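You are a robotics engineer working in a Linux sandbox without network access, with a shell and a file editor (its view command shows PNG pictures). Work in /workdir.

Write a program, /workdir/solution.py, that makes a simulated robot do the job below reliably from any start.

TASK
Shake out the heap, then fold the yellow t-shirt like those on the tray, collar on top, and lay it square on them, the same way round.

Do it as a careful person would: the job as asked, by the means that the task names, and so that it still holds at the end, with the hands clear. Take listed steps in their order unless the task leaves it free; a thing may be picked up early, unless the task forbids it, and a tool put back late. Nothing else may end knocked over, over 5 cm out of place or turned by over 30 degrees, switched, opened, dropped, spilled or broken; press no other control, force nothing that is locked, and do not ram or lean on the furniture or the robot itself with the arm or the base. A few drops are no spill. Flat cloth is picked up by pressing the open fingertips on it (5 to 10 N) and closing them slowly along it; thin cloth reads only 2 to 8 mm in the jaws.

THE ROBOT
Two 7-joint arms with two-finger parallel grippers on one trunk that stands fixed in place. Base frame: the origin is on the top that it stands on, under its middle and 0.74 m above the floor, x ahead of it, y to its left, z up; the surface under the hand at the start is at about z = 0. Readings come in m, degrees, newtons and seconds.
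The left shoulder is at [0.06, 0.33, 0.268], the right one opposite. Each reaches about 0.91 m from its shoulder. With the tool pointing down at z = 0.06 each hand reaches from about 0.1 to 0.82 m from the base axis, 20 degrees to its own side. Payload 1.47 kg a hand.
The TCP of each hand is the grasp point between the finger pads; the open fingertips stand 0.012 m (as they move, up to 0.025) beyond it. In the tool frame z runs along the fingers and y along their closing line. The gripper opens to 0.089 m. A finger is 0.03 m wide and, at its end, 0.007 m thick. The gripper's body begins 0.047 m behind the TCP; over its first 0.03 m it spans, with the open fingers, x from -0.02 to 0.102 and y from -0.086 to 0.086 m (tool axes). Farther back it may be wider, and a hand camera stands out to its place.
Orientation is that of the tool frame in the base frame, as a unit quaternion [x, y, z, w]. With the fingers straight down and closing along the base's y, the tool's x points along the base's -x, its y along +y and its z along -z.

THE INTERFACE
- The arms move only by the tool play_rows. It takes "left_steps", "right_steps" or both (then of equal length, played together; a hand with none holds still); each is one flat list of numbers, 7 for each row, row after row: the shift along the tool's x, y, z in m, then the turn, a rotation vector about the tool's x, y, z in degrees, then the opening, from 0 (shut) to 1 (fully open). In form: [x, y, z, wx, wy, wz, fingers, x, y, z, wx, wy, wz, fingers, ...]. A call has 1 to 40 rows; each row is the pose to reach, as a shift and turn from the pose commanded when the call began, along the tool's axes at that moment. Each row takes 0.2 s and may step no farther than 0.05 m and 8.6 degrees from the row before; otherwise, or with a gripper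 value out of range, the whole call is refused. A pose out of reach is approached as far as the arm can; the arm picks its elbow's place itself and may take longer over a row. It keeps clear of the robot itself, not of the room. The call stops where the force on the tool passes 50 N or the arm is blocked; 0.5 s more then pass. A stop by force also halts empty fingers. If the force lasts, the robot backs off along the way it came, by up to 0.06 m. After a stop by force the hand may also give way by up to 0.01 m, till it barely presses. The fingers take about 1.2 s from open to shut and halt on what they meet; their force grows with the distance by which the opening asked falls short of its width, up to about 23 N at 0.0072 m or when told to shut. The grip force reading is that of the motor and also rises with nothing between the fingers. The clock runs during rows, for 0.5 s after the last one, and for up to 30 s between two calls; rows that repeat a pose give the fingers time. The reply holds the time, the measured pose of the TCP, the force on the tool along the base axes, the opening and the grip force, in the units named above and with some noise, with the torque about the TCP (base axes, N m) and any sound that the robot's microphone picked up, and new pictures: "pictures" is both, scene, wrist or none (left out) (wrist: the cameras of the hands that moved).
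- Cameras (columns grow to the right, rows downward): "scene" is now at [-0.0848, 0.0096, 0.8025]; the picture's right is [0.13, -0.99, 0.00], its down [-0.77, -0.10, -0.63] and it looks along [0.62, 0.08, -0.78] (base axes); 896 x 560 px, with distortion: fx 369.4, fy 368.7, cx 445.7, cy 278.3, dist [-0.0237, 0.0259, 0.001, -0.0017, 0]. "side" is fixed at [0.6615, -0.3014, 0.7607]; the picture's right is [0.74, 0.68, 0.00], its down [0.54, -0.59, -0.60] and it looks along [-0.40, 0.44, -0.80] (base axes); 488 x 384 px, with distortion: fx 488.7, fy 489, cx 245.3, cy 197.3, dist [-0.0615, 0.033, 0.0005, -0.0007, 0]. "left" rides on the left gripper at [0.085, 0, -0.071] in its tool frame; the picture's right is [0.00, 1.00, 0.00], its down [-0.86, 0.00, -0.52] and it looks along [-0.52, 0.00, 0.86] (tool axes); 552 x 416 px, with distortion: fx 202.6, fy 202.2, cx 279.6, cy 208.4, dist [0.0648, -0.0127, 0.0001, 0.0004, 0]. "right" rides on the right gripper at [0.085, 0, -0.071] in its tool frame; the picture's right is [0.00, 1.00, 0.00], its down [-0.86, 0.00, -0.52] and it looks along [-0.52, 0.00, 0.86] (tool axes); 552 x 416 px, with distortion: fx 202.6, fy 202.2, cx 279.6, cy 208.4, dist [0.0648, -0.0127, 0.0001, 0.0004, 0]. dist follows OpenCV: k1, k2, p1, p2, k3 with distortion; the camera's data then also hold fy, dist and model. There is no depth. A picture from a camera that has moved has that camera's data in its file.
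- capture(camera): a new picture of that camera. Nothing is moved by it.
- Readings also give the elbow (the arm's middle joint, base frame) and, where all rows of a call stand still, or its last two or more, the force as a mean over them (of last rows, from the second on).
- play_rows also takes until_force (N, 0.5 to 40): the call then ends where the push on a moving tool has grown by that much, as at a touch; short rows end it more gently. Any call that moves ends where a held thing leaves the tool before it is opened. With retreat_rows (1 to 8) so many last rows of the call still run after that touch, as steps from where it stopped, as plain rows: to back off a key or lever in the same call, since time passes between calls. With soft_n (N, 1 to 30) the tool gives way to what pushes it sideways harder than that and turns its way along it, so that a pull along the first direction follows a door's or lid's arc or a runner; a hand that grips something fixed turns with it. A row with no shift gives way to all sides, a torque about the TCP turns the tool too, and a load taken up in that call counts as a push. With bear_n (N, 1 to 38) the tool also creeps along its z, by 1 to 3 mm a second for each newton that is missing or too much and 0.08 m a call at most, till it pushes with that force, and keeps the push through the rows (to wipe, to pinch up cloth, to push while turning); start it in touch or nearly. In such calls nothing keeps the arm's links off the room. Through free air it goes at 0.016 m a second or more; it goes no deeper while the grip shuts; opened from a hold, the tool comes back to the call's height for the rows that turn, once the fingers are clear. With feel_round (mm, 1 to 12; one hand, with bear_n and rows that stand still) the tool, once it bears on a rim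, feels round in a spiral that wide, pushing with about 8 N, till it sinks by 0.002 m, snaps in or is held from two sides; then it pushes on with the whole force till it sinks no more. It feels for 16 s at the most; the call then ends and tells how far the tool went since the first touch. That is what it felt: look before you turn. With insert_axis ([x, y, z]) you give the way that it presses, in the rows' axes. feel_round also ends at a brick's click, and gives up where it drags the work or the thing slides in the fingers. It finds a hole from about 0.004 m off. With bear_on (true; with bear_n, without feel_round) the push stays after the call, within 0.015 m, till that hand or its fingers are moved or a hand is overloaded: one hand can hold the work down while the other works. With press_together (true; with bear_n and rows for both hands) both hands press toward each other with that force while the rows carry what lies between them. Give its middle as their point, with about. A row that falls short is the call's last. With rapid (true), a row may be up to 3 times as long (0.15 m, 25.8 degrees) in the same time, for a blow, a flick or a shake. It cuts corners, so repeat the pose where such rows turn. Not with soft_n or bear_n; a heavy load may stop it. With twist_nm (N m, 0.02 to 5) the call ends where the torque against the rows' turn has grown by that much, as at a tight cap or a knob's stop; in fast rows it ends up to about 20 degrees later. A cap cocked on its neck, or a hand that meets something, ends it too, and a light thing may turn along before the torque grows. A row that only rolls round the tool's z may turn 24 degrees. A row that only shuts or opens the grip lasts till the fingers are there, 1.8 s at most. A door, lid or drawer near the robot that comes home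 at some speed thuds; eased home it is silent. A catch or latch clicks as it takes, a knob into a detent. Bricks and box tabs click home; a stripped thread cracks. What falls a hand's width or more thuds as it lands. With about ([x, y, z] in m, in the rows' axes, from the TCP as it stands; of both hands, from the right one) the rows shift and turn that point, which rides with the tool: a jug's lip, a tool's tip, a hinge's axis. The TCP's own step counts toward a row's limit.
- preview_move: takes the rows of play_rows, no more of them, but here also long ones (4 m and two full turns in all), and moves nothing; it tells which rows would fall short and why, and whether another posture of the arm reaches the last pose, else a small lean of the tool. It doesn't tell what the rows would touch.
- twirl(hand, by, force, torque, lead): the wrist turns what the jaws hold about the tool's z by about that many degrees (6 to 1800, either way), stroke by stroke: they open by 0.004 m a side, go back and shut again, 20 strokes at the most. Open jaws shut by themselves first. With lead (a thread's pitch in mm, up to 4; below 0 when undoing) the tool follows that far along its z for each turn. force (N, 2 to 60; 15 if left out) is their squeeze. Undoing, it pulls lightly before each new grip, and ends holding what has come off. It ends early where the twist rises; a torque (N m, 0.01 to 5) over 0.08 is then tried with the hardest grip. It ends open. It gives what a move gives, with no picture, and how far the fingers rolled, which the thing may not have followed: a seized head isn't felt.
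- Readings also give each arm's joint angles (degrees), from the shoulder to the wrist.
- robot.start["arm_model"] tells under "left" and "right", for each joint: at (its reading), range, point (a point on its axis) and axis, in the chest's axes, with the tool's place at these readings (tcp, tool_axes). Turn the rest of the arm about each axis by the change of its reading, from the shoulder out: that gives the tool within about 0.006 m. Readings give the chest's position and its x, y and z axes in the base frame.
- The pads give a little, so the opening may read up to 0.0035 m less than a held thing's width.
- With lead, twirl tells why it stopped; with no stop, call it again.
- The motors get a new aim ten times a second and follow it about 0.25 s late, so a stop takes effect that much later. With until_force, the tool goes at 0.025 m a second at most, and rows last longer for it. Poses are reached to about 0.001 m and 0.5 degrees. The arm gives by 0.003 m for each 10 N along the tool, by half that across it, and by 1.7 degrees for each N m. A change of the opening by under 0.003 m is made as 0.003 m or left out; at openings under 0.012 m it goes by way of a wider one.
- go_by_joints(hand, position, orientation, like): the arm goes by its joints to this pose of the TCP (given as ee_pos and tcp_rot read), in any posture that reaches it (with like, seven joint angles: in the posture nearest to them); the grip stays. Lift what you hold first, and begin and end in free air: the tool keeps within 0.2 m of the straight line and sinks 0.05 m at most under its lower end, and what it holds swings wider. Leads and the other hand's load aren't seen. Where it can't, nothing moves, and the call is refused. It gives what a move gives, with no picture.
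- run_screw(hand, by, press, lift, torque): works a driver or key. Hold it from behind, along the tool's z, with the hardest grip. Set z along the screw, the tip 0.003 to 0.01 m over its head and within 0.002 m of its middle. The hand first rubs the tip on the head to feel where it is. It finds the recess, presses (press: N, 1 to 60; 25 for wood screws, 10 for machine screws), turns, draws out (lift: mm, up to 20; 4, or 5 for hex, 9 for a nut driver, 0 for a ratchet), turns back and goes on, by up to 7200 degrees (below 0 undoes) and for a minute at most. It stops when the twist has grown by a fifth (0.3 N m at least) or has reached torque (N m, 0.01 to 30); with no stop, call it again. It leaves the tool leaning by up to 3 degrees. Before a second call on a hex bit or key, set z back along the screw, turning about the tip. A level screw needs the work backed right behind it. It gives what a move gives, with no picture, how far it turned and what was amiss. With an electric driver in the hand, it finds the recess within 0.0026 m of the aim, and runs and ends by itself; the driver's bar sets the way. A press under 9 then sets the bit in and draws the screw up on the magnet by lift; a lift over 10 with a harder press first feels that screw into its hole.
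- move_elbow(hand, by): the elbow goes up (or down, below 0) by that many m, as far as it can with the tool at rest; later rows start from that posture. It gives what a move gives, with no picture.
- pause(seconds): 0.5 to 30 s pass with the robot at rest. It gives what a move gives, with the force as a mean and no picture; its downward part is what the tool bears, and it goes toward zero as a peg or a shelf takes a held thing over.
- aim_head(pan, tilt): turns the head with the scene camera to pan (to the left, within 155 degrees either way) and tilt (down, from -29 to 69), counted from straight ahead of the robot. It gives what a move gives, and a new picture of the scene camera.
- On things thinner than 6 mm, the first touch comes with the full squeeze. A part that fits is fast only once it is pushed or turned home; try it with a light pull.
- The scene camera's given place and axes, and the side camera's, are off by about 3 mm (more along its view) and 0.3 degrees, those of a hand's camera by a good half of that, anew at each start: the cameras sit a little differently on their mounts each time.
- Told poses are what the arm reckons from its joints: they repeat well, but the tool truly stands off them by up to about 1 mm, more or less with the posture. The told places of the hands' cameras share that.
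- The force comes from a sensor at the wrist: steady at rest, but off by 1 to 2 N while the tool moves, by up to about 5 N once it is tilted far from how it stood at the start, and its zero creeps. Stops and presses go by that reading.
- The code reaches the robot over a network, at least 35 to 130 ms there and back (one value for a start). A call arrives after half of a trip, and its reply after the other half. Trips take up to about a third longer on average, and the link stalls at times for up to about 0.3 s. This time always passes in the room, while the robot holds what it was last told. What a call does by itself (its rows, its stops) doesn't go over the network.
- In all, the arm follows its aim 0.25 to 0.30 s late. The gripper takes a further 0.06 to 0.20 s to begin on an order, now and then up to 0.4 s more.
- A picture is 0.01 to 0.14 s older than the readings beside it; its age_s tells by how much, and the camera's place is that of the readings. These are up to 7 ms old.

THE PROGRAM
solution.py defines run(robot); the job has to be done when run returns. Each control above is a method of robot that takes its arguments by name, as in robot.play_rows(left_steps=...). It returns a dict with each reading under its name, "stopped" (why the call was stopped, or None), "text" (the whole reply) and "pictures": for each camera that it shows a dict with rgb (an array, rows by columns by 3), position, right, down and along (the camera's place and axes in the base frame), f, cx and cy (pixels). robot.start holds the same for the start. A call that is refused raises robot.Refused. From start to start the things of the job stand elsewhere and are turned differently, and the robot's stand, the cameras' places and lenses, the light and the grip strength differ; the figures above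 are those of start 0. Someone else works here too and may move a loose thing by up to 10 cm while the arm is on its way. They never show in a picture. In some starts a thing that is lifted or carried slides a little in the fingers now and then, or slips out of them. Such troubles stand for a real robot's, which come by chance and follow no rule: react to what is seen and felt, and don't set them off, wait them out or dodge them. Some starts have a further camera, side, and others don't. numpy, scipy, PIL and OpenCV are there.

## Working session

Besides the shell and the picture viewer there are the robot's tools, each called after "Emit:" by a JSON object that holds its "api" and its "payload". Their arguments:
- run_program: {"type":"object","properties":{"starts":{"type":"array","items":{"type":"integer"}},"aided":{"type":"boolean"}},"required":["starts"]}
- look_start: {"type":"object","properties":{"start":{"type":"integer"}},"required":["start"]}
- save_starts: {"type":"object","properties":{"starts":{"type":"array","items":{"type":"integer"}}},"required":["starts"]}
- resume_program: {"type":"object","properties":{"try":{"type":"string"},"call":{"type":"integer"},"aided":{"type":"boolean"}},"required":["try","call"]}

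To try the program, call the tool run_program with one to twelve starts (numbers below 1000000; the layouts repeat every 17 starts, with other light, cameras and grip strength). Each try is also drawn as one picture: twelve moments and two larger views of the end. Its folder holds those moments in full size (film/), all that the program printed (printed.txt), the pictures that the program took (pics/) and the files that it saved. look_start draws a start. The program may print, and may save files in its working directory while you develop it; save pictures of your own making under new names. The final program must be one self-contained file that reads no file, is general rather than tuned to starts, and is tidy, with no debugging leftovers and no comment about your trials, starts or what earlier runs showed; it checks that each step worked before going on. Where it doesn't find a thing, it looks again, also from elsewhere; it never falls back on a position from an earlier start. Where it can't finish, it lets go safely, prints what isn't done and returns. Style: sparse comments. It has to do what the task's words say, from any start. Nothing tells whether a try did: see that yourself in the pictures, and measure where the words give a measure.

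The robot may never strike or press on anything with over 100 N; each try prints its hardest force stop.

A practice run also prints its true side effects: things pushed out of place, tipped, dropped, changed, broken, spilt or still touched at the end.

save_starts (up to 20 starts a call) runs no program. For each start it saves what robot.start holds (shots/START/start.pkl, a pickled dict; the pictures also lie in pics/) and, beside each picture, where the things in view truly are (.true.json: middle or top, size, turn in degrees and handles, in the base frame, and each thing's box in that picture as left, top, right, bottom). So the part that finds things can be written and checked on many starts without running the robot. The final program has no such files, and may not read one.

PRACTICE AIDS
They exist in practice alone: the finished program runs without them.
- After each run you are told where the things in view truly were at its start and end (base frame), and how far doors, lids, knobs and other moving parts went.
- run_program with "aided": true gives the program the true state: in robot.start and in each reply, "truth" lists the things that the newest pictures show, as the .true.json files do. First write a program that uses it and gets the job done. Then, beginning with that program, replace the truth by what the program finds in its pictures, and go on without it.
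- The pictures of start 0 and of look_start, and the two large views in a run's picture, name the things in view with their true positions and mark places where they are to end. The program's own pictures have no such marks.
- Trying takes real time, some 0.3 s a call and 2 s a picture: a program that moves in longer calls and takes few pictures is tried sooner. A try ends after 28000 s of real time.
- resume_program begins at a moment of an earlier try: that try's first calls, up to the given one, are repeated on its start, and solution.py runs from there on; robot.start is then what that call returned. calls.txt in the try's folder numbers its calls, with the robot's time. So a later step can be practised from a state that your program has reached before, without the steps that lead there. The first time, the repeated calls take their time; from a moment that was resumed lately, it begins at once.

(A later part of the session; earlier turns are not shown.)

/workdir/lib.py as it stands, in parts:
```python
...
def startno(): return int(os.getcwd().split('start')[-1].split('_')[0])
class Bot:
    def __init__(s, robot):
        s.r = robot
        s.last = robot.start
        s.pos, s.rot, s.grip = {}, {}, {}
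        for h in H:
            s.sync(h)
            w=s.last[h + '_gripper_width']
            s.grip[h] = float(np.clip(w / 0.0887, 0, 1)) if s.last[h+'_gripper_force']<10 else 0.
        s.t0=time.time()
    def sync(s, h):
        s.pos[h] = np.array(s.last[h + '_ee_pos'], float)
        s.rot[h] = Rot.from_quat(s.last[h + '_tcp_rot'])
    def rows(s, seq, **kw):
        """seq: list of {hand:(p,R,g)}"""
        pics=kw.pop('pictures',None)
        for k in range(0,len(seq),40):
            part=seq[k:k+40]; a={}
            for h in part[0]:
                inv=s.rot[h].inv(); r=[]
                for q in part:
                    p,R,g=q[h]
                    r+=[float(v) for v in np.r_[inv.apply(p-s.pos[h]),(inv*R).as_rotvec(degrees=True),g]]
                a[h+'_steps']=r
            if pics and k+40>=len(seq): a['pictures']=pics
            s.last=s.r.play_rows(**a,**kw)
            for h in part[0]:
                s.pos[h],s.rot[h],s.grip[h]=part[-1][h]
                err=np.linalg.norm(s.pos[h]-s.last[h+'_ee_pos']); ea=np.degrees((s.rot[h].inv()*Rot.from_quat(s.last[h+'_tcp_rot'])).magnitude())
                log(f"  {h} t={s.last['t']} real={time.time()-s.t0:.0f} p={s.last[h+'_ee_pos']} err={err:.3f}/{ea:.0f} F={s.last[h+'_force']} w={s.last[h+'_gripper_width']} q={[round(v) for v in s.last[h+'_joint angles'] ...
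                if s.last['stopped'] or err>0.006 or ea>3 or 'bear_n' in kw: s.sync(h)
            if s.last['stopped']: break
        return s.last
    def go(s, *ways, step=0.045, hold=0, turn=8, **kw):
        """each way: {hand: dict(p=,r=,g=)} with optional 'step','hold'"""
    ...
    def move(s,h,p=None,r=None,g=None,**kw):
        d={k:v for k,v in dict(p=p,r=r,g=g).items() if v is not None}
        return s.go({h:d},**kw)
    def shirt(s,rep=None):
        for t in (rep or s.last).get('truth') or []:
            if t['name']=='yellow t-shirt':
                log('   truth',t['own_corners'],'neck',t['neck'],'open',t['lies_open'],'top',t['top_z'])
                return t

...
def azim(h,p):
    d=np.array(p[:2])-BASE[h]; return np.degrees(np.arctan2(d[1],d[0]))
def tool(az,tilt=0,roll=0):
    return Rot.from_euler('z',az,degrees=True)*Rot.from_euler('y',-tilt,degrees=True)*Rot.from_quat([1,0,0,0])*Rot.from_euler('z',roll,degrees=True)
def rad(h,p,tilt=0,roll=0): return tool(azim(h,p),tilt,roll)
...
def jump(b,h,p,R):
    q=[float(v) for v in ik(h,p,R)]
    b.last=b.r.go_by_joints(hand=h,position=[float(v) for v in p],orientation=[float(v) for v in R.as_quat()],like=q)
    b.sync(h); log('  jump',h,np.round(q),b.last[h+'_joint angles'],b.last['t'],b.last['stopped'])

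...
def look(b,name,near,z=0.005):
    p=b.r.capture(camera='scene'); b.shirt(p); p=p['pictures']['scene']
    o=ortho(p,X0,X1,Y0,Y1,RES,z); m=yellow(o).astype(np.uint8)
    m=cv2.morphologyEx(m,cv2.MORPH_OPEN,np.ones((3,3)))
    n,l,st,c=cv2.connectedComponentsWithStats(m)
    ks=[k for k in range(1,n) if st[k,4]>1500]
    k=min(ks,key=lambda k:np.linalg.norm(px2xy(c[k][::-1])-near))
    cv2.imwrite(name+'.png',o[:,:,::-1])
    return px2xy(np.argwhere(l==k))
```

Emit:
{"api": "run_program", "payload": {"starts": [1,18,35,52,69,86,103,120,137,154,171,188], "aided": true}}

```text
start 1: the program ran to its end; ended at 109 s after 48 calls; force stops 0; side effects: none; picture: runs/004_start1/film.png
truly, at the start (base frame, m): yellow t-shirt middle [0.571, -0.273, 0.038], its own corners (two of the hem, then the upper outer ends) [[0.651, -0.302, 0.002], [0.561, -0.299, 0.002], [0.576, -0.172, 0.001], [0.611, -0.359, 0.001]], the middle of its top edge [0.497, -0.195, 0.001], 17% lying open; folded yellow t-shirt middle [0.137, -0.548, 0.039], turned -87.0 degrees; folded yellow t-shirt middle [0.147, -0.541, 0.018], turned -89.0 degrees
truly, at the end (base frame, m): yellow t-shirt middle [0.444, -0.125, 0.02], its own corners (two of the hem, then the upper outer ends) [[0.341, 0.006, 0.023], [0.421, -0.302, 0.011], [0.418, -0.305, 0.011], [0.471, 0.056, 0.009]], the middle of its top edge [0.437, -0.145, 0.001], 30% lying open; folded yellow t-shirt middle [0.137, -0.548, 0.039], turned -87.0 degrees; folded yellow t-shirt middle [0.147, -0.541, 0.018], turned -89.0 degrees; cream parts tray middle [0.142, -0.545, 0.006], turned -88.0 degrees

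start 18: the program ran to its end; ended at 88 s after 30 calls; force stops 0; side effects: none; picture: runs/004_start18/film.png
truly, at the start (base frame, m): yellow t-shirt middle [0.571, -0.273, 0.038], its own corners (two of the hem, then the upper outer ends) [[0.651, -0.302, 0.002], [0.561, -0.299, 0.002], [0.576, -0.172, 0.001], [0.611, -0.359, 0.001]], the middle of its top edge [0.497, -0.195, 0.001], 17% lying open; tea towel middle [0.684, -0.399, 0.635], its own corners [[0.69, -0.611, 0.483], [0.699, -0.195, 0.475], [0.674, -0.193, 0.481], [0.667, -0.595, 0.47]], 6% lying open
truly, at the end (base frame, m): yellow t-shirt middle [0.431, -0.097, 0.019], its own corners (two of the hem, then the upper outer ends) [[0.482, 0.162, 0.011], [0.364, 0.03, 0.01], [0.368, -0.3, 0.022], [0.349, -0.037, 0.002]], the middle of its top edge [0.405, -0.223, 0.002], 31% lying open; folded yellow t-shirt middle [0.137, -0.548, 0.039], turned -87.0 degrees; folded yellow t-shirt middle [0.147, -0.541, 0.018], turned -89.0 degrees; cream parts tray middle [0.142, -0.545, 0.006], turned -88.0 degrees

start 35: the program ran to its end; ended at 90 s after 29 calls; force stops 0; side effects: none; picture: runs/004_start35/film.png
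truly, at the start (base frame, m): yellow t-shirt middle [0.571, -0.274, 0.038], its own corners (two of the hem, then the upper outer ends) [[0.651, -0.303, 0.002], [0.561, -0.299, 0.002], [0.576, -0.172, 0.001], [0.611, -0.359, 0.001]], the middle of its top edge [0.497, -0.195, 0.001], 17% lying open; folded yellow t-shirt middle [0.136, -0.548, 0.039], turned -87.0 degrees; folded yellow t-shirt middle [0.147, -0.541, 0.018], turned -89.0 degrees; tea towel middle [0.684, -0.399, 0.635], its own corners [[0.69, -0.611, 0.483], [0.699, -0.195, 0.475], [0.674, -0.193, 0.481], [0.667, -0.595, 0.47]], 6% lying open; cream parts tray middle [0.142, -0.545, 0.006], turned -88.0 degrees
truly, at the end (base frame, m): yellow t-shirt middle [0.423, -0.016, 0.015], its own corners (two of the hem, then the upper outer ends) [[0.436, -0.072, 0.001], [0.4, -0.32, 0.002], [0.495, 0.005, 0.001], [0.409, 0.237, 0.013]], the middle of its top edge [0.382, 0.113, 0.002], 37% lying open; folded yellow t-shirt middle [0.136, -0.548, 0.039], turned -87.0 degrees; folded yellow t-shirt middle [0.147, -0.541, 0.018], turned -89.0 degrees; cream parts tray middle [0.142, -0.545, 0.006], turned -88.0 degrees

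start 52: the program ran to its end; ended at 85 s after 30 calls; force stops 0; side effects: none; picture: runs/004_start52/film.png
truly, at the start (base frame, m): yellow t-shirt middle [0.571, -0.274, 0.038], its own corners (two of the hem, then the upper outer ends) [[0.651, -0.303, 0.002], [0.561, -0.299, 0.002], [0.576, -0.172, 0.001], [0.611, -0.359, 0.001]], the middle of its top edge [0.497, -0.195, 0.001], 17% lying open; tea towel middle [0.684, -0.399, 0.635], its own corners [[0.69, -0.611, 0.483], [0.699, -0.195, 0.475], [0.674, -0.193, 0.481], [0.667, -0.595, 0.47]], 6% lying open; folded yellow t-shirt middle [0.136, -0.548, 0.039], turned -87.0 degrees; folded yellow t-shirt middle [0.147, -0.541, 0.018], turned -89.0 degrees; cream parts tray middle [0.142, -0.545, 0.006], turned -88.0 degrees
truly, at the end (base frame, m): yellow t-shirt middle [0.426, -0.173, 0.022], its own corners (two of the hem, then the upper outer ends) [[0.379, -0.263, 0.012], [0.409, -0.031, 0.015], [0.385, -0.33, 0.009], [0.347, -0.055, 0.001]], the middle of its top edge [0.515, -0.118, 0.002], 25% lying open; folded yellow t-shirt middle [0.136, -0.548, 0.039], turned -87.0 degrees; folded yellow t-shirt middle [0.147, -0.541, 0.018], turned -89.0 degrees; cream parts tray middle [0.142, -0.545, 0.006], turned -88.0 degrees

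start 69: the program ran to its end; ended at 87 s after 29 calls; force stops 0; side effects: none; picture: runs/004_start69/film.png
truly, at the start (base frame, m): yellow t-shirt middle [0.571, -0.274, 0.038], its own corners (two of the hem, then the upper outer ends) [[0.651, -0.303, 0.002], [0.561, -0.299, 0.002], [0.576, -0.172, 0.001], [0.611, -0.359, 0.001]], the middle of its top edge [0.497, -0.195, 0.001], 17% lying open; tea towel middle [0.684, -0.399, 0.635], its own corners [[0.69, -0.611, 0.483], [0.699, -0.195, 0.475], [0.674, -0.193, 0.481], [0.667, -0.595, 0.47]], 6% lying open; folded yellow t-shirt middle [0.136, -0.548, 0.039], turned -87.0 degrees; folded yellow t-shirt middle [0.147, -0.541, 0.018], turned -89.0 degrees
truly, at the end (base frame, m): yellow t-shirt middle [0.435, -0.06, 0.018], its own corners (two of the hem, then the upper outer ends) [[0.401, -0.053, 0.015], [0.387, -0.325, 0.014], [0.37, -0.006, 0.003], [0.491, 0.148, 0.016]], the middle of its top edge [0.365, 0.029, 0.007], 33% lying open; folded yellow t-shirt middle [0.136, -0.548, 0.039], turned -87.0 degrees; folded yellow t-shirt middle [0.147, -0.541, 0.018], turned -89.0 degrees; cream parts tray middle [0.142, -0.545, 0.006], turned -88.0 degrees

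start 86: the program ran to its end; ended at 83 s after 30 calls; force stops 0; side effects: none; picture: runs/004_start86/film.png
truly, at the start (base frame, m): yellow t-shirt middle [0.571, -0.273, 0.038], its own corners (two of the hem, then the upper outer ends) [[0.651, -0.302, 0.002], [0.561, -0.299, 0.002], [0.576, -0.172, 0.001], [0.611, -0.359, 0.001]], the middle of its top edge [0.497, -0.195, 0.001], 17% lying open; folded yellow t-shirt middle [0.137, -0.548, 0.039], turned -87.0 degrees; folded yellow t-shirt middle [0.147, -0.541, 0.018], turned -89.0 degrees
truly, at the end (base frame, m): yellow t-shirt middle [0.411, -0.099, 0.014], its own corners (two of the hem, then the upper outer ends) [[0.387, -0.044, 0.002], [0.383, -0.311, 0.008], [0.405, -0.306, 0.001], [0.422, 0.185, 0.009]], the middle of its top edge [0.503, -0.065, 0.002], 39% lying open; folded yellow t-shirt middle [0.137, -0.548, 0.039], turned -87.0 degrees; folded yellow t-shirt middle [0.147, -0.541, 0.018], turned -89.0 degrees; cream parts tray middle [0.142, -0.545, 0.006], turned -88.0 degrees

start 103: the program ran to its end; ended at 83 s after 29 calls; force stops 0; side effects: none; picture: runs/004_start103/film.png
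truly, at the start (base frame, m): yellow t-shirt middle [0.571, -0.273, 0.038], its own corners (two of the hem, then the upper outer ends) [[0.651, -0.302, 0.002], [0.561, -0.299, 0.002], [0.576, -0.172, 0.001], [0.611, -0.359, 0.001]], the middle of its top edge [0.497, -0.195, 0.001], 17% lying open; tea towel middle [0.684, -0.399, 0.635], its own corners [[0.69, -0.611, 0.483], [0.699, -0.195, 0.475], [0.674, -0.193, 0.481], [0.667, -0.595, 0.47]], 6% lying open
truly, at the end (base frame, m): yellow t-shirt middle [0.397, -0.105, 0.017], its own corners (two of the hem, then the upper outer ends) [[0.383, -0.041, 0.002], [0.406, -0.315, 0.002], [0.404, -0.322, 0.001], [0.429, 0.155, 0.009]], the middle of its top edge [0.462, -0.11, 0.002], 41% lying open; folded yellow t-shirt middle [0.137, -0.548, 0.039], turned -87.0 degrees; folded yellow t-shirt middle [0.147, -0.541, 0.018], turned -89.0 degrees; cream parts tray middle [0.142, -0.545, 0.006], turned -88.0 degrees

start 120: the program ran to its end; ended at 88 s after 30 calls; force stops 0; side effects: none; picture: runs/004_start120/film.png
truly, at the start (base frame, m): yellow t-shirt middle [0.571, -0.273, 0.038], its own corners (two of the hem, then the upper outer ends) [[0.651, -0.302, 0.002], [0.561, -0.299, 0.002], [0.576, -0.172, 0.001], [0.611, -0.359, 0.001]], the middle of its top edge [0.497, -0.195, 0.001], 17% lying open; folded yellow t-shirt middle [0.137, -0.548, 0.039], turned -87.0 degrees; tea towel middle [0.684, -0.399, 0.635], its own corners [[0.69, -0.611, 0.483], [0.699, -0.195, 0.475], [0.674, -0.193, 0.481], [0.667, -0.595, 0.47]], 6% lying open; folded yellow t-shirt middle [0.147, -0.541, 0.018], turned -89.0 degrees; cream parts tray middle [0.142, -0.545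, 0.006], turned -88.0 degrees
truly, at the end (base frame, m): yellow t-shirt middle [0.41, -0.081, 0.016], its own corners (two of the hem, then the upper outer ends) [[0.396, 0.122, 0.015], [0.398, 0.117, 0.021], [0.27, -0.159, 0.001], [0.481, -0.025, 0.031]], the middle of its top edge [0.393, -0.244, 0.002], 40% lying open; folded yellow t-shirt middle [0.137, -0.548, 0.039], turned -87.0 degrees; folded yellow t-shirt middle [0.147, -0.541, 0.018], turned -89.0 degrees; cream parts tray middle [0.142, -0.545, 0.006], turned -88.0 degrees

start 137: the program ran to its end; ended at 82 s after 29 calls; force stops 0; side effects: none; picture: runs/004_start137/film.png
truly, at the start (base frame, m): yellow t-shirt middle [0.571, -0.273, 0.038], its own corners (two of the hem, then the upper outer ends) [[0.651, -0.302, 0.002], [0.561, -0.299, 0.002], [0.576, -0.172, 0.001], [0.611, -0.359, 0.001]], the middle of its top edge [0.497, -0.195, 0.001], 17% lying open; tea towel middle [0.684, -0.399, 0.635], its own corners [[0.69, -0.611, 0.483], [0.699, -0.195, 0.475], [0.674, -0.193, 0.481], [0.667, -0.595, 0.47]], 6% lying open
truly, at the end (base frame, m): yellow t-shirt middle [0.407, -0.037, 0.017], its own corners (two of the hem, then the upper outer ends) [[0.396, -0.059, 0.002], [0.399, -0.328, 0.005], [0.425, 0.039, 0.059], [0.325, 0.115, 0.005]], the middle of its top edge [0.418, 0.063, 0.002], 39% lying open; folded yellow t-shirt middle [0.137, -0.548, 0.039], turned -87.0 degrees; folded yellow t-shirt middle [0.147, -0.541, 0.018], turned -89.0 degrees; cream parts tray middle [0.142, -0.545, 0.006], turned -88.0 degrees

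start 154: the program ran to its end; ended at 86 s after 30 calls; force stops 0; side effects: none; picture: runs/004_start154/film.png
truly, at the start (base frame, m): yellow t-shirt middle [0.571, -0.274, 0.038], its own corners (two of the hem, then the upper outer ends) [[0.651, -0.303, 0.002], [0.561, -0.299, 0.002], [0.576, -0.172, 0.001], [0.611, -0.359, 0.001]], the middle of its top edge [0.497, -0.195, 0.001], 17% lying open; tea towel middle [0.684, -0.399, 0.635], its own corners [[0.69, -0.611, 0.483], [0.699, -0.195, 0.475], [0.674, -0.193, 0.481], [0.667, -0.595, 0.47]], 6% lying open; folded yellow t-shirt middle [0.136, -0.548, 0.039], turned -87.0 degrees; folded yellow t-shirt middle [0.147, -0.541, 0.018], turned -89.0 degrees; cream parts tray middle [0.142, -0.545, 0.006], turned -88.0 degrees
truly, at the end (base frame, m): yellow t-shirt middle [0.392, -0.061, 0.017], its own corners (two of the hem, then the upper outer ends) [[0.381, 0.162, 0.002], [0.423, -0.017, 0.002], [0.408, -0.331, 0.011], [0.376, 0.143, 0.032]], the middle of its top edge [0.492, -0.091, 0.002], 36% lying open; folded yellow t-shirt middle [0.136, -0.548, 0.039], turned -87.0 degrees; folded yellow t-shirt middle [0.147, -0.541, 0.018], turned -89.0 degrees; cream parts tray middle [0.142, -0.545, 0.006], turned -88.0 degrees

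start 171: the program ran to its end; ended at 86 s after 29 calls; force stops 0; side effects: none; picture: runs/004_start171/film.png
truly, at the start (base frame, m): yellow t-shirt middle [0.571, -0.274, 0.038], its own corners (two of the hem, then the upper outer ends) [[0.651, -0.303, 0.002], [0.561, -0.299, 0.002], [0.576, -0.172, 0.001], [0.611, -0.359, 0.001]], the middle of its top edge [0.497, -0.195, 0.001], 17% lying open; folded yellow t-shirt middle [0.136, -0.548, 0.039], turned -87.0 degrees; folded yellow t-shirt middle [0.147, -0.541, 0.018], turned -89.0 degrees; cream parts tray middle [0.142, -0.545, 0.006], turned -88.0 degrees; tea towel middle [0.684, -0.399, 0.635], its own corners [[0.69, -0.611, 0.483], [0.699, -0.195, 0.475], [0.674, -0.193, 0.481], [0.667, -0.595, 0.47]], 6% lying open
truly, at the end (base frame, m): yellow t-shirt middle [0.389, -0.098, 0.016], its own corners (two of the hem, then the upper outer ends) [[0.395, -0.133, 0.002], [0.388, -0.326, 0.002], [0.394, -0.308, 0.002], [0.389, 0.175, 0.01]], the middle of its top edge [0.397, -0.088, 0.003], 34% lying open; folded yellow t-shirt middle [0.136, -0.548, 0.039], turned -87.0 degrees; folded yellow t-shirt middle [0.147, -0.541, 0.018], turned -89.0 degrees; cream parts tray middle [0.142, -0.545, 0.006], turned -88.0 degrees

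start 188: the program ran to its end; ended at 86 s after 30 calls; force stops 0; side effects: none; picture: runs/004_start188/film.png
truly, at the start (base frame, m): yellow t-shirt middle [0.571, -0.274, 0.038], its own corners (two of the hem, then the upper outer ends) [[0.651, -0.303, 0.002], [0.561, -0.299, 0.002], [0.576, -0.172, 0.001], [0.611, -0.359, 0.001]], the middle of its top edge [0.497, -0.195, 0.001], 17% lying open; tea towel middle [0.684, -0.399, 0.635], its own corners [[0.69, -0.611, 0.483], [0.699, -0.195, 0.475], [0.674, -0.193, 0.481], [0.667, -0.595, 0.47]], 6% lying open; folded yellow t-shirt middle [0.136, -0.548, 0.039], turned -87.0 degrees; folded yellow t-shirt middle [0.147, -0.541, 0.018], turned -89.0 degrees
truly, at the end (base frame, m): yellow t-shirt middle [0.405, -0.046, 0.017], its own corners (two of the hem, then the upper outer ends) [[0.35, -0.066, 0.002], [0.401, -0.316, 0.002], [0.482, 0.021, 0.001], [0.336, 0.196, 0.007]], the middle of its top edge [0.416, -0.011, 0.001], 41% lying open; folded yellow t-shirt middle [0.136, -0.548, 0.039], turned -87.0 degrees; folded yellow t-shirt middle [0.147, -0.541, 0.018], turned -89.0 degrees; cream parts tray middle [0.142, -0.545, 0.006], turned -88.0 degrees
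```

```bash
cd /workdir; ls -la --time-style=full-iso runs/004*/log.txt runs/004*/solution.py | awk '{print $7,$9}'; cut -c1-200 runs/004_start1/log.txt
```

```text
00:27:05.408075263 runs/004_start1/log.txt
00:16:44.693025539 runs/004_start1/solution.py
00:27:10.856075463 runs/004_start103/log.txt
00:16:47.109333885 runs/004_start103/solution.py
00:26:46.880074586 runs/004_start120/log.txt
00:15:45.739689643 runs/004_start120/solution.py
00:26:07.860073160 runs/004_start137/log.txt
00:15:49.129606391 runs/004_start137/solution.py
00:26:23.968073749 runs/004_start154/log.txt
00:15:47.811967890 runs/004_start154/solution.py
00:27:00.808075095 runs/004_start171/log.txt
00:15:47.597352953 runs/004_start171/solution.py
00:27:22.848075901 runs/004_start18/log.txt
00:15:43.430580621 runs/004_start18/solution.py
00:28:11.928077695 runs/004_start188/log.txt
00:16:46.110276905 runs/004_start188/solution.py
00:27:24.120075947 runs/004_start35/log.txt
00:16:45.096332225 runs/004_start35/solution.py
00:26:54.260074856 runs/004_start52/log.txt
00:15:47.493601639 runs/004_start52/solution.py
00:27:25.696076005 runs/004_start69/log.txt
00:16:35.271983301 runs/004_start69/solution.py
00:27:53.308077014 runs/004_start86/log.txt
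00:16:43.635992722 runs/004_start86/solution.py
   truth [[0.651, -0.302, 0.002], [0.561, -0.299, 0.002], [0.576, -0.172, 0.001], [0.611, -0.359, 0.001]] neck [0.497, -0.195, 0.001] open 0.17 top 0.135
  jump left [ 15. -55.   0. 138.   0.  97.  -0.] [14.2, -55.2, 0.2, 138.2, 0.3, 96.9, -0.5] 3.4 None
  jump right [ -7. -46.   0. 134.   0.  92.   0.] [-6.7, -46.2, -0.1, 134.4, -0.3, 91.6, 0.4] 6.9 None
  left t=9.9 real=10 p=[0.3494, 0.1002, 0.0395] err=0.001/0 F=[0.1, -0.2, 0.2] w=0.0888 q=[22, 4, 16, 150, -2, 27, 2] 
  left t=11.9 real=11 p=[0.3497, 0.1006, 0.0122] err=0.012/0 F=[-0.2, -0.6, 0.9] w=0.0888 q=[23, 9, 15, 150, -6, 22, 5] stopped in row 1 (left hand): the force on the tool changed by as much as was as
cal 1 [0.3497, 0.1007, 0.0123] [0.0, -0.42, 0.69] 0.0888
  left t=14.3 real=14 p=[0.35, 0.1, 0.0399] err=0.000/0 F=[0.1, -0.3, 0.1] w=0.0668 q=[22, 4, 16, 150, -2, 27, 2] 
  left t=16.1 real=15 p=[0.3501, 0.0998, 0.0194] err=0.019/0 F=[-0.3, 0.0, 1.9] w=0.0668 q=[22, 8, 16, 150, -5, 23, 4] stopped in row 1 (left hand): the force on the tool changed by as much as was ask
cal 0.75 [0.3501, 0.0999, 0.0194] [0.15, -0.17, 1.46] 0.0668
  left t=18.6 real=18 p=[0.3498, 0.1, 0.0394] err=0.001/0 F=[-0.3, 0.2, 0.0] w=0.044 q=[22, 4, 17, 150, -2, 27, 2] 
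  left t=20.1 real=20 p=[0.3498, 0.0994, 0.0235] err=0.024/0 F=[-0.4, 0.2, 1.3] w=0.044 q=[22, 7, 16, 150, -5, 24, 3] stopped in row 1 (left hand): the force on the tool changed by as much as was aske
cal 0.5 [0.3503, 0.1003, 0.0237] [-0.1, -0.03, 0.5] 0.044
  left t=22.6 real=22 p=[0.3502, 0.1006, 0.0398] err=0.001/0 F=[0.0, -0.1, 0.0] w=0.0308 q=[21, 4, 17, 150, -2, 27, 2] 
  left t=24.1 real=24 p=[0.3499, 0.1005, 0.0248] err=0.025/0 F=[-0.5, 0.2, 1.0] w=0.0308 q=[22, 7, 16, 150, -4, 24, 4] stopped in row 1 (left hand): the force on the tool changed by as much as was ask
cal 0.35 [0.3499, 0.1005, 0.0248] [-0.38, 0.07, 0.84] 0.0308
  left t=26.5 real=26 p=[0.3502, 0.1007, 0.0398] err=0.001/0 F=[-0.1, 0.0, -0.1] w=0.0181 q=[21, 4, 17, 150, -2, 27, 2] 
  left t=28.1 real=28 p=[0.3502, 0.1002, 0.0252] err=0.025/0 F=[-0.6, 0.2, 0.9] w=0.0181 q=[21, 7, 16, 150, -4, 24, 3] stopped in row 1 (left hand): the force on the tool changed by as much as was ask
cal 0.2 [0.3504, 0.1002, 0.0253] [-0.03, -0.27, 0.43] 0.0181
  left t=30.5 real=31 p=[0.3496, 0.1002, 0.0396] err=0.001/0 F=[-0.2, -0.1, -0.2] w=0.0 q=[21, 4, 17, 150, -2, 26, 2] 
  left t=32.1 real=33 p=[0.3498, 0.1, 0.0241] err=0.024/0 F=[-0.7, 0.4, 1.0] w=0.0 q=[21, 7, 16, 150, -5, 24, 3] stopped in row 1 (left hand): the force on the tool changed by as much as was asked; th
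cal 0 [0.3499, 0.1001, 0.0241] [-0.02, -0.02, 0.56] 0.0
  left t=35.8 real=37 p=[0.2501, 0.2796, 0.3503] err=0.001/0 F=[-0.1, -0.1, 0.2] w=0.0888 q=[12, -55, 1, 138, 1, 97, -2] 
  right t=39.9 real=49 p=[0.5505, -0.2719, 0.0854] err=0.001/0 F=[0.1, 0.1, 0.6] w=0.0888 q=[-8, 17, 15, 122, -6, 43, 56] 
  right t=43.0 real=82 p=[0.5506, -0.2718, 0.0854] err=0.001/0 F=[-0.1, 0.2, 0.1] w=0.0108 q=[-8, 17, 15, 122, -6, 42, 56] 
  right t=47.0 real=129 p=[0.3586, -0.0007, 0.5005] err=0.002/0 F=[-0.2, -0.2, -0.8] w=0.0099 q=[16, 5, 35, 66, -3, 110, 2] 
  right t=49.9 real=165 p=[0.3589, -0.0003, 0.501] err=0.002/0 F=[-0.1, 0.1, -0.8] w=0.0104 q=[16, 5, 35, 66, -3, 110, 2] 
   truth [[0.319, 0.036, 0.257], [0.405, 0.03, 0.349], [0.303, -0.07, 0.315], [0.426, 0.041, 0.196]] neck [0.315, -0.097, 0.349] open 0.11 top 0.534
  right t=54.9 real=231 p=[0.4, -0.2997, 0.0511] err=0.001/0 F=[0.1, 0.7, 1.6] w=0.0099 q=[2, -3, 3, 155, 1, 28, -1] 
  right t=56.9 real=252 p=[0.399, -0.2988, 0.05] err=0.002/0 F=[0.0, -0.1, 0.1] w=0.0883 q=[2, -3, 3, 155, 1, 28, -1] 
  right t=59.3 real=265 p=[0.2991, -0.3603, 0.3502] err=0.001/1 F=[-0.1, -0.3, 0.3] w=0.0883 q=[-4, -47, -2, 135, -1, 91, 2] 
   truth [[0.366, -0.086, 0.002], [0.43, -0.177, 0.018], [0.311, -0.177, 0.001], [0.529, -0.088, 0.005]] neck [0.343, -0.222, 0.001] open 0.24 top 0.065
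tip [ 0.49299401 -0.07320958]
  left t=62.8 real=272 p=[0.4942, -0.093, 0.0351] err=0.001/0 F=[0.0, -0.2, 0.4] w=0.062 q=[32, 41, 15, 93, -13, 48, -38] 
  left t=64.3 real=284 p=[0.4939, -0.0934, 0.023] err=0.013/0 F=[0.2, -0.7, 1.8] w=0.062 q=[32, 42, 15, 93, -14, 46, -37] stopped in row 1 (left hand): the force on the tool changed by as much as was 
  left t=67.7 real=313 p=[0.4947, -0.0945, 0.0269] err=0.004/1 F=[-0.7, 0.6, 7.8] w=0.0048 q=[32, 42, 15, 93, -14, 47, -37] 
  left t=71.4 real=350 p=[0.3646, 0.0002, 0.6664] err=0.006/0 F=[-0.2, 0.2, -0.6] w=0.0048 q=[19, -29, 16, 96, 20, 59, -12] 
  left t=73.8 real=370 p=[0.3639, 0.0009, 0.6675] err=0.005/0 F=[-0.1, 0.2, -0.1] w=0.0048 q=[20, -29, 15, 96, 19, 58, -12] 
   truth [[0.389, -0.12, 0.386], [0.391, 0.001, 0.195], [0.37, -0.022, 0.222], [0.383, -0.013, 0.647]] neck [0.384, -0.07, 0.463] open 0.1 top 0.687
  left t=78.8 real=415 p=[0.398, 0.3017, 0.0465] err=0.004/0 F=[-0.4, -0.2, -0.1] w=0.0048 q=[-5, -3, 10, 155, 1, 28, -1] 
  left t=80.8 real=430 p=[0.398, 0.3016, 0.0466] err=0.004/0 F=[-0.2, 0.0, 0.0] w=0.0883 q=[-5, -3, 10, 155, 1, 28, -1] 
  left t=83.2 real=442 p=[0.2496, 0.2807, 0.3478] err=0.002/0 F=[-0.3, -0.4, -0.2] w=0.0883 q=[1, -56, 7, 138, 6, 97, -9] 
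   truth [[0.552, 0.037, 0.002], [0.421, -0.082, 0.002], [0.375, -0.085, 0.001], [0.399, 0.319, 0.003]] neck [0.449, 0.078, 0.006] open 0.38 top 0.057
tip [ 0.38758025 -0.11807407]
  right t=87.0 real=449 p=[0.387, -0.0959, 0.0363] err=0.003/0 F=[0.3, 0.1, 0.1] w=0.0624 q=[28, 9, 7, 143, -2, 28, -53] 
  right t=88.5 real=458 p=[0.3874, -0.0963, 0.0239] err=0.014/0 F=[-0.1, 0.1, 1.4] w=0.0629 q=[28, 11, 7, 143, -3, 26, -53] stopped in row 1 (right hand): the force on the tool changed by as much as w
  right t=92.9 real=490 p=[0.3879, -0.0957, 0.0273] err=0.003/1 F=[-0.6, 0.1, 6.5] w=0.0052 q=[28, 10, 7, 143, -2, 26, -53] 
  right t=96.9 real=527 p=[0.3582, 0.0026, 0.6662] err=0.005/1 F=[-0.7, -1.6, -1.0] w=0.0048 q=[20, -30, 16, 97, 18, 58, -11] 
  right t=99.2 real=555 p=[0.3584, 0.0019, 0.6663] err=0.004/0 F=[-0.6, -1.4, -0.9] w=0.0048 q=[22, -30, 15, 97, 18, 58, -11] 
   truth [[0.345, 0.04, 0.345], [0.38, 0.023, 0.663], [0.377, 0.021, 0.662], [0.446, 0.046, 0.234]] neck [0.389, -0.062, 0.46] open 0.09 top 0.689
  right t=104.2 real=599 p=[0.3989, -0.3014, 0.0467] err=0.004/1 F=[0.1, 0.2, 0.1] w=0.0043 q=[-4, -3, 9, 156, 0, 27, 1] 
  right t=106.2 real=611 p=[0.3984, -0.3013, 0.047] err=0.004/0 F=[0.0, 0.1, 0.0] w=0.0888 q=[-4, -3, 9, 156, 1, 27, 0] 
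  right t=108.6 real=618 p=[0.2975, -0.3588, 0.3478] err=0.004/0 F=[0.2, 0.0, 0.0] w=0.0888 q=[-10, -47, 2, 135, 1, 91, -1] 
   truth [[0.341, 0.006, 0.023], [0.421, -0.302, 0.011], [0.418, -0.305, 0.011], [0.471, 0.056, 0.009]] neck [0.437, -0.145, 0.001] open 0.3 top 0.073
```

```bash
cd /workdir; python3 - <<'E'
import cv2,numpy as np,glob
rows=[]
for s in [1,18,35,52,69,86,103,120,137,154,171,188]:
    r=[]
    for k in range(3):
        im=cv2.imread(f'runs/004_start{s}/o{k}.png')[130:370,50:450].copy(); cv2.putText(im,f'{s}.{k}',(3,15),0,0.5,(0,0,255),1); r.append(im)
    rows.append(np.hstack(r))
cv2.imwrite('pics/t.png',np.vstack(rows[:6])); cv2.imwrite('pics/t2.png',np.vstack(rows[6:]))
E
```

```text
(no output)
```

View /workdir/pics/t.png

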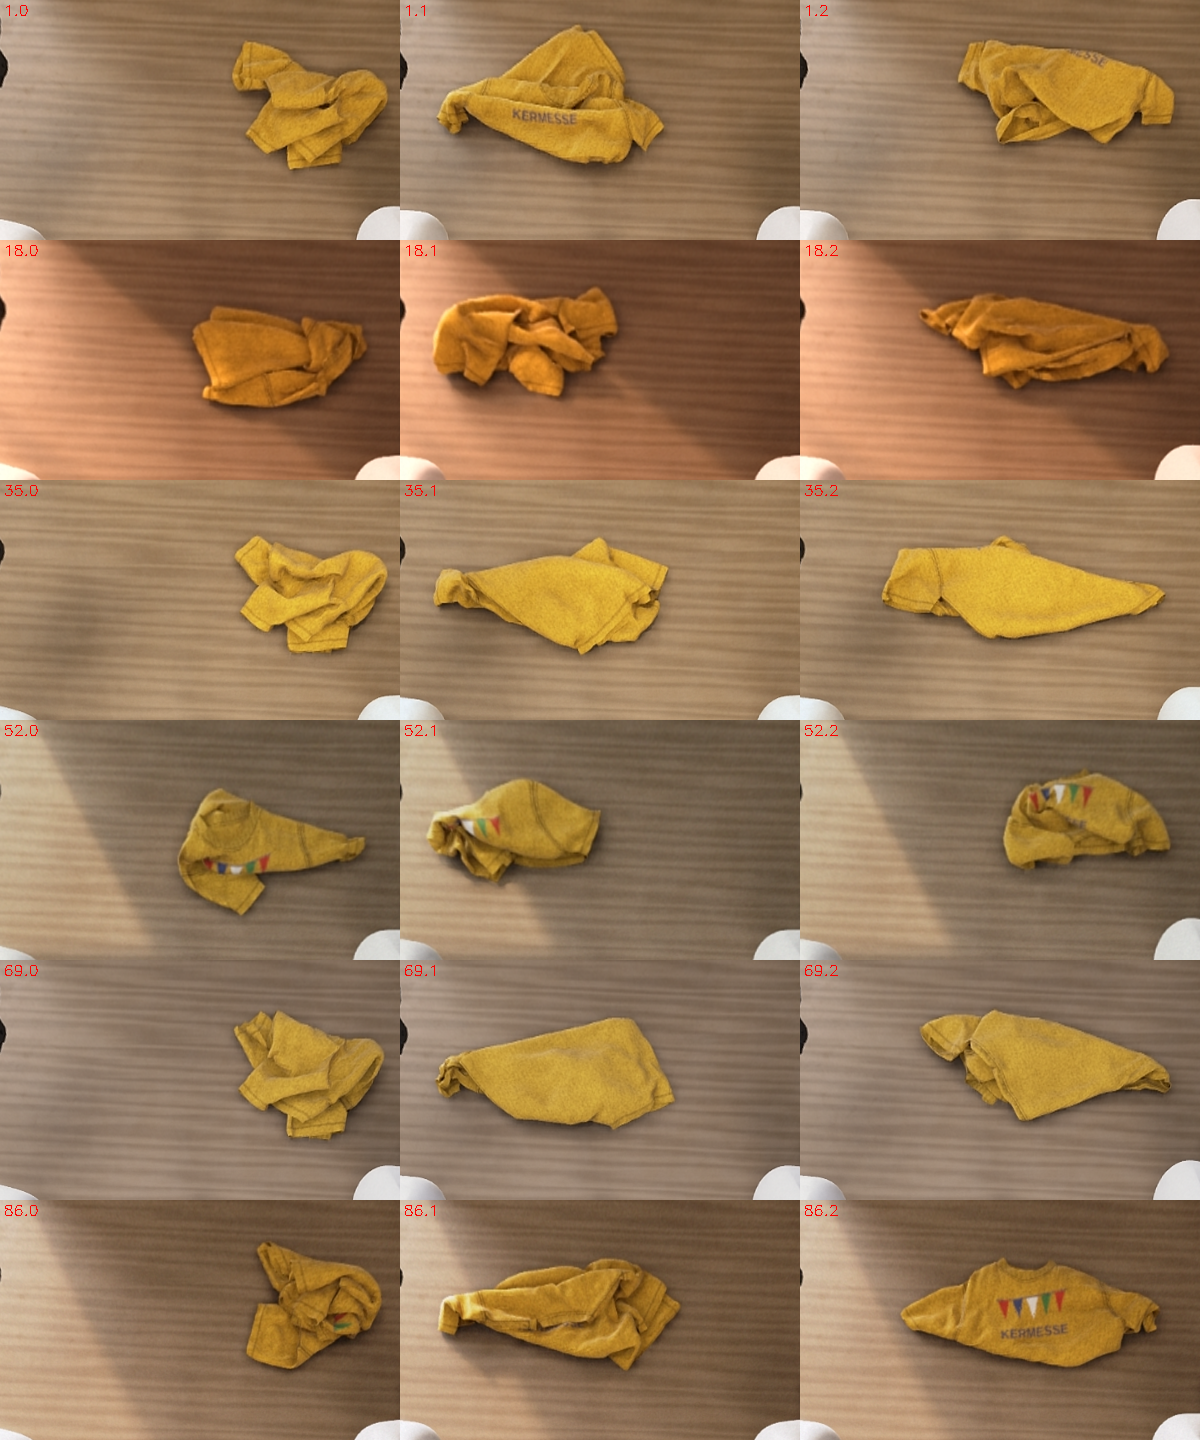

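View /workdir/pics/t2.png

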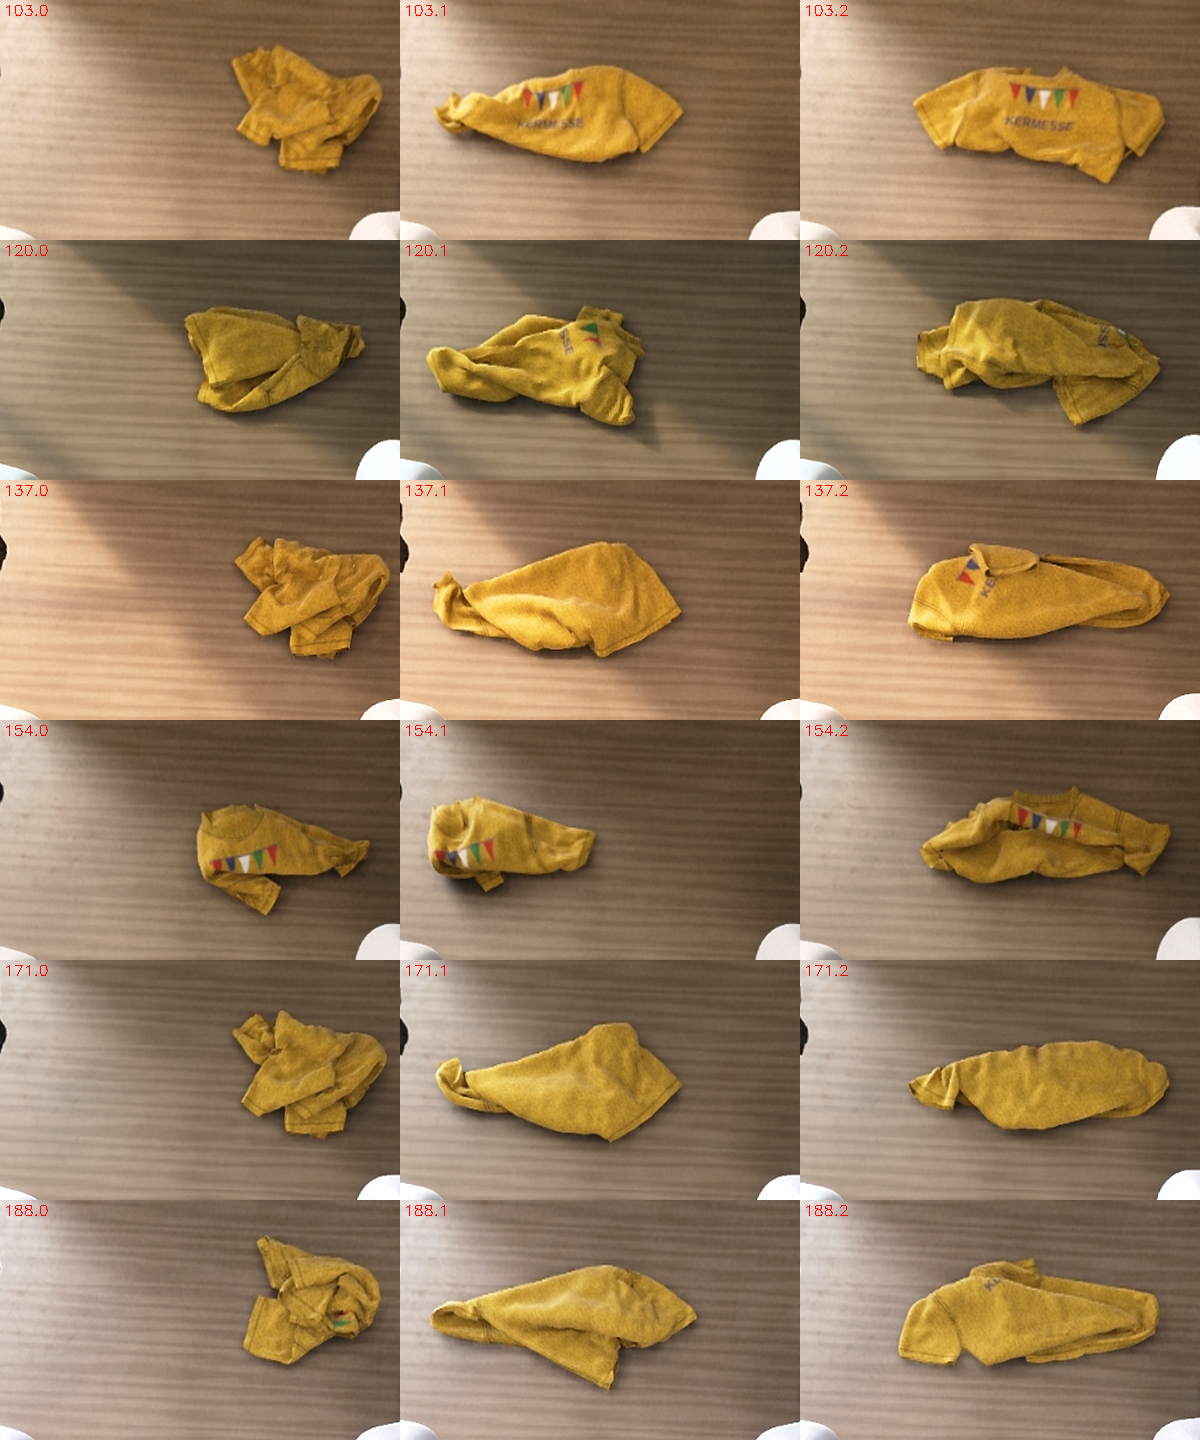

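```bash
cd /workdir; python3 - <<'E'
s=open('lib.py').read()
s=s.replace("if s.last['stopped'] or err>0.006 or ea>3 or 'bear_n' in kw: s.sync(h)","s.sync(h)")
s+='''
PARK={'left':[0.25,0.28,0.35],'right':[0.3,-0.36,0.35]}
def park(h): return dict(p=PARK[h],r=rad(h,PARK[h]),g=1)
def near_roll(h,p,close_dir):
    a=(close_dir-90-azim(h,p)+90)%180-90
    return tool(azim(h,p)+a)
def unit(v): v=np.array(v,float); return v/np.linalg.norm(v)
def ang(v): return np.degrees(np.arctan2(v[1],v[0]))
def pinch2(b,T,w=0.5,n=7,z0=0.034,pics=None):
    b.go({h:dict(p=[p[0],p[1],0.13],r=near_roll(h,p,cd),g=w) for h,(p,cd) in T.items()},{h:dict(p=[p[0],p[1],z0]) for h,(p,cd) in T.items()})
    b.go({**{h:{} for h in T},'n':3},{**{h:dict(g=0) for h in T},'n':2,'ramp':True},bear_n=n,**({'pictures':pics} if pics else {}))
def both(c,d,z,yaw=0,**kw):
    e=np.array([-np.sin(np.radians(yaw)),np.cos(np.radians(yaw))])*d/2
    return {'left':dict(p=[*(c+e),z]),'right':dict(p=[*(c-e),z]),**kw}
'''
open('lib.py','w').write(s)
E
cat > solution.py <<'E'
import sys; sys.path.insert(0,'/workdir')
from lib import *
def shake2(b,c,d,z,kind):
    w=[]
    for i in range(3):
        if kind==0: w+=[both(c,d,z-0.13,step=0.14),both(c,d,z,step=0.14)]
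        else: w+=[both(c+[0.07,0],d,z,step=0.145),both(c-[0.07,0],d,z,step=0.145)]
    w+=[both(c,d,z,step=0.145)]
    b.go(*w,rapid=True,hold=3,pictures='scene'); b.shirt()
def lay2(b,x0,x1,d,L):
    b.go(both(np.array([x0,0]),d,L+0.06),both(np.array([x0+0.25*(x1-x0),0]),d,L-0.04),both(np.array([x1,0]),d,0.04),step=0.04)
    b.go({h:dict(g=0.6) for h in H})
    b.go({h:dict(p=b.pos[h]+[0,0,0.1]) for h in H},{h:park(h) for h in H})
def run(robot):
    b=Bot(robot); t=b.shirt(); k=startno()//17
    c=np.array(t['centre'])
    for h in H: jump(b,h,PARK[h],rad(h,PARK[h]))
    robot.aim_head(pan=0,tilt=60)
    h='right'
    b.go({h:dict(p=[c[0]-0.02,c[1],0.18],r=near_roll(h,c,45))},{h:dict(p=[c[0]-0.02,c[1],0.085])})
    b.move(h,g=0)
    W=np.array([0.4,0.25]); E=np.array([0.4,-0.12]); U=np.array([0.36,0.0])
    b.go({h:dict(p=b.pos[h]+[0,0,0.2])},{h:dict(p=[*U,0.5],r=rad(h,U))},{h:dict(p=[0.4,0.15,0.4],r=rad(h,W))},{h:dict(p=[0.4,0.02,0.17])},{h:dict(p=[0.4,-0.2,0.05],r=rad(h,E))})
    b.move(h,g=1)
    b.go({h:dict(p=b.pos[h]+[0,0,0.15])},{h:park(h)})
    P=look(b,'o0',np.array([0.4,0])); t=b.shirt(); m=P.mean(0)
    cs=np.array(t['own_corners'])[:,:2]
    pair=sorted([cs[2],cs[3]],key=lambda p:-p[1])
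    w=[0.35,0.6][k%2]; off=[0,90][(k//2)%2]
    pinch2(b,{h:(p-0.015*unit(p-m),ang(p-m)+off) for h,p in zip(H,pair)},w=w,pics='both')
    b.go({h:dict(p=b.pos[h]+[0,0,0.15]) for h in H},both(U,0.46,0.52))
    shake2(b,U,0.46,0.52,(k//4)%2)
    lay2(b,0.62,0.2,0.46,0.4)
    P=look(b,'o1',np.array([0.4,0])); t=b.shirt(); m=P.mean(0)
    cs=np.array(t['own_corners'])[:,:2]; nk=np.array(t['neck'][:2])
    if k%3==0:
        pair=sorted([cs[0],cs[1]],key=lambda p:-p[1]); d=0.29; L=0.45
        T={h:(p-0.02*unit(p-m),ang(p-m)+off) for h,p in zip(H,pair)}
    else:
        pair=sorted([cs[2],cs[3]],key=lambda p:-p[1]); L=0.45
        T={}
        for h,p in zip(H,pair):
            y=nk[1]+0.125*np.sign(p[1]-nk[1]); Q=P[abs(P[:,1]-y)<0.005]
            T[h]=(np.array([Q[:,0].min()+0.012,y]),off)
        d=0.25
    pinch2(b,T,w=w,pics='both')
    b.go({h:dict(p=b.pos[h]+[0,0,0.15]) for h in H},both(U,d,0.55))
    shake2(b,U,d,0.55,(k//4)%2)
    lay2(b,0.14,0.62,d,L)
    P=look(b,'o2',np.array([0.4,0]))
E
sed -i "s/p=b.r.capture(camera='scene'); b.shirt(p); p=/p=b.r.capture(camera='scene'); b.last['truth']=p.get('truth'); b.shirt(p); p=/" lib.py
```

```text
(no output)
```

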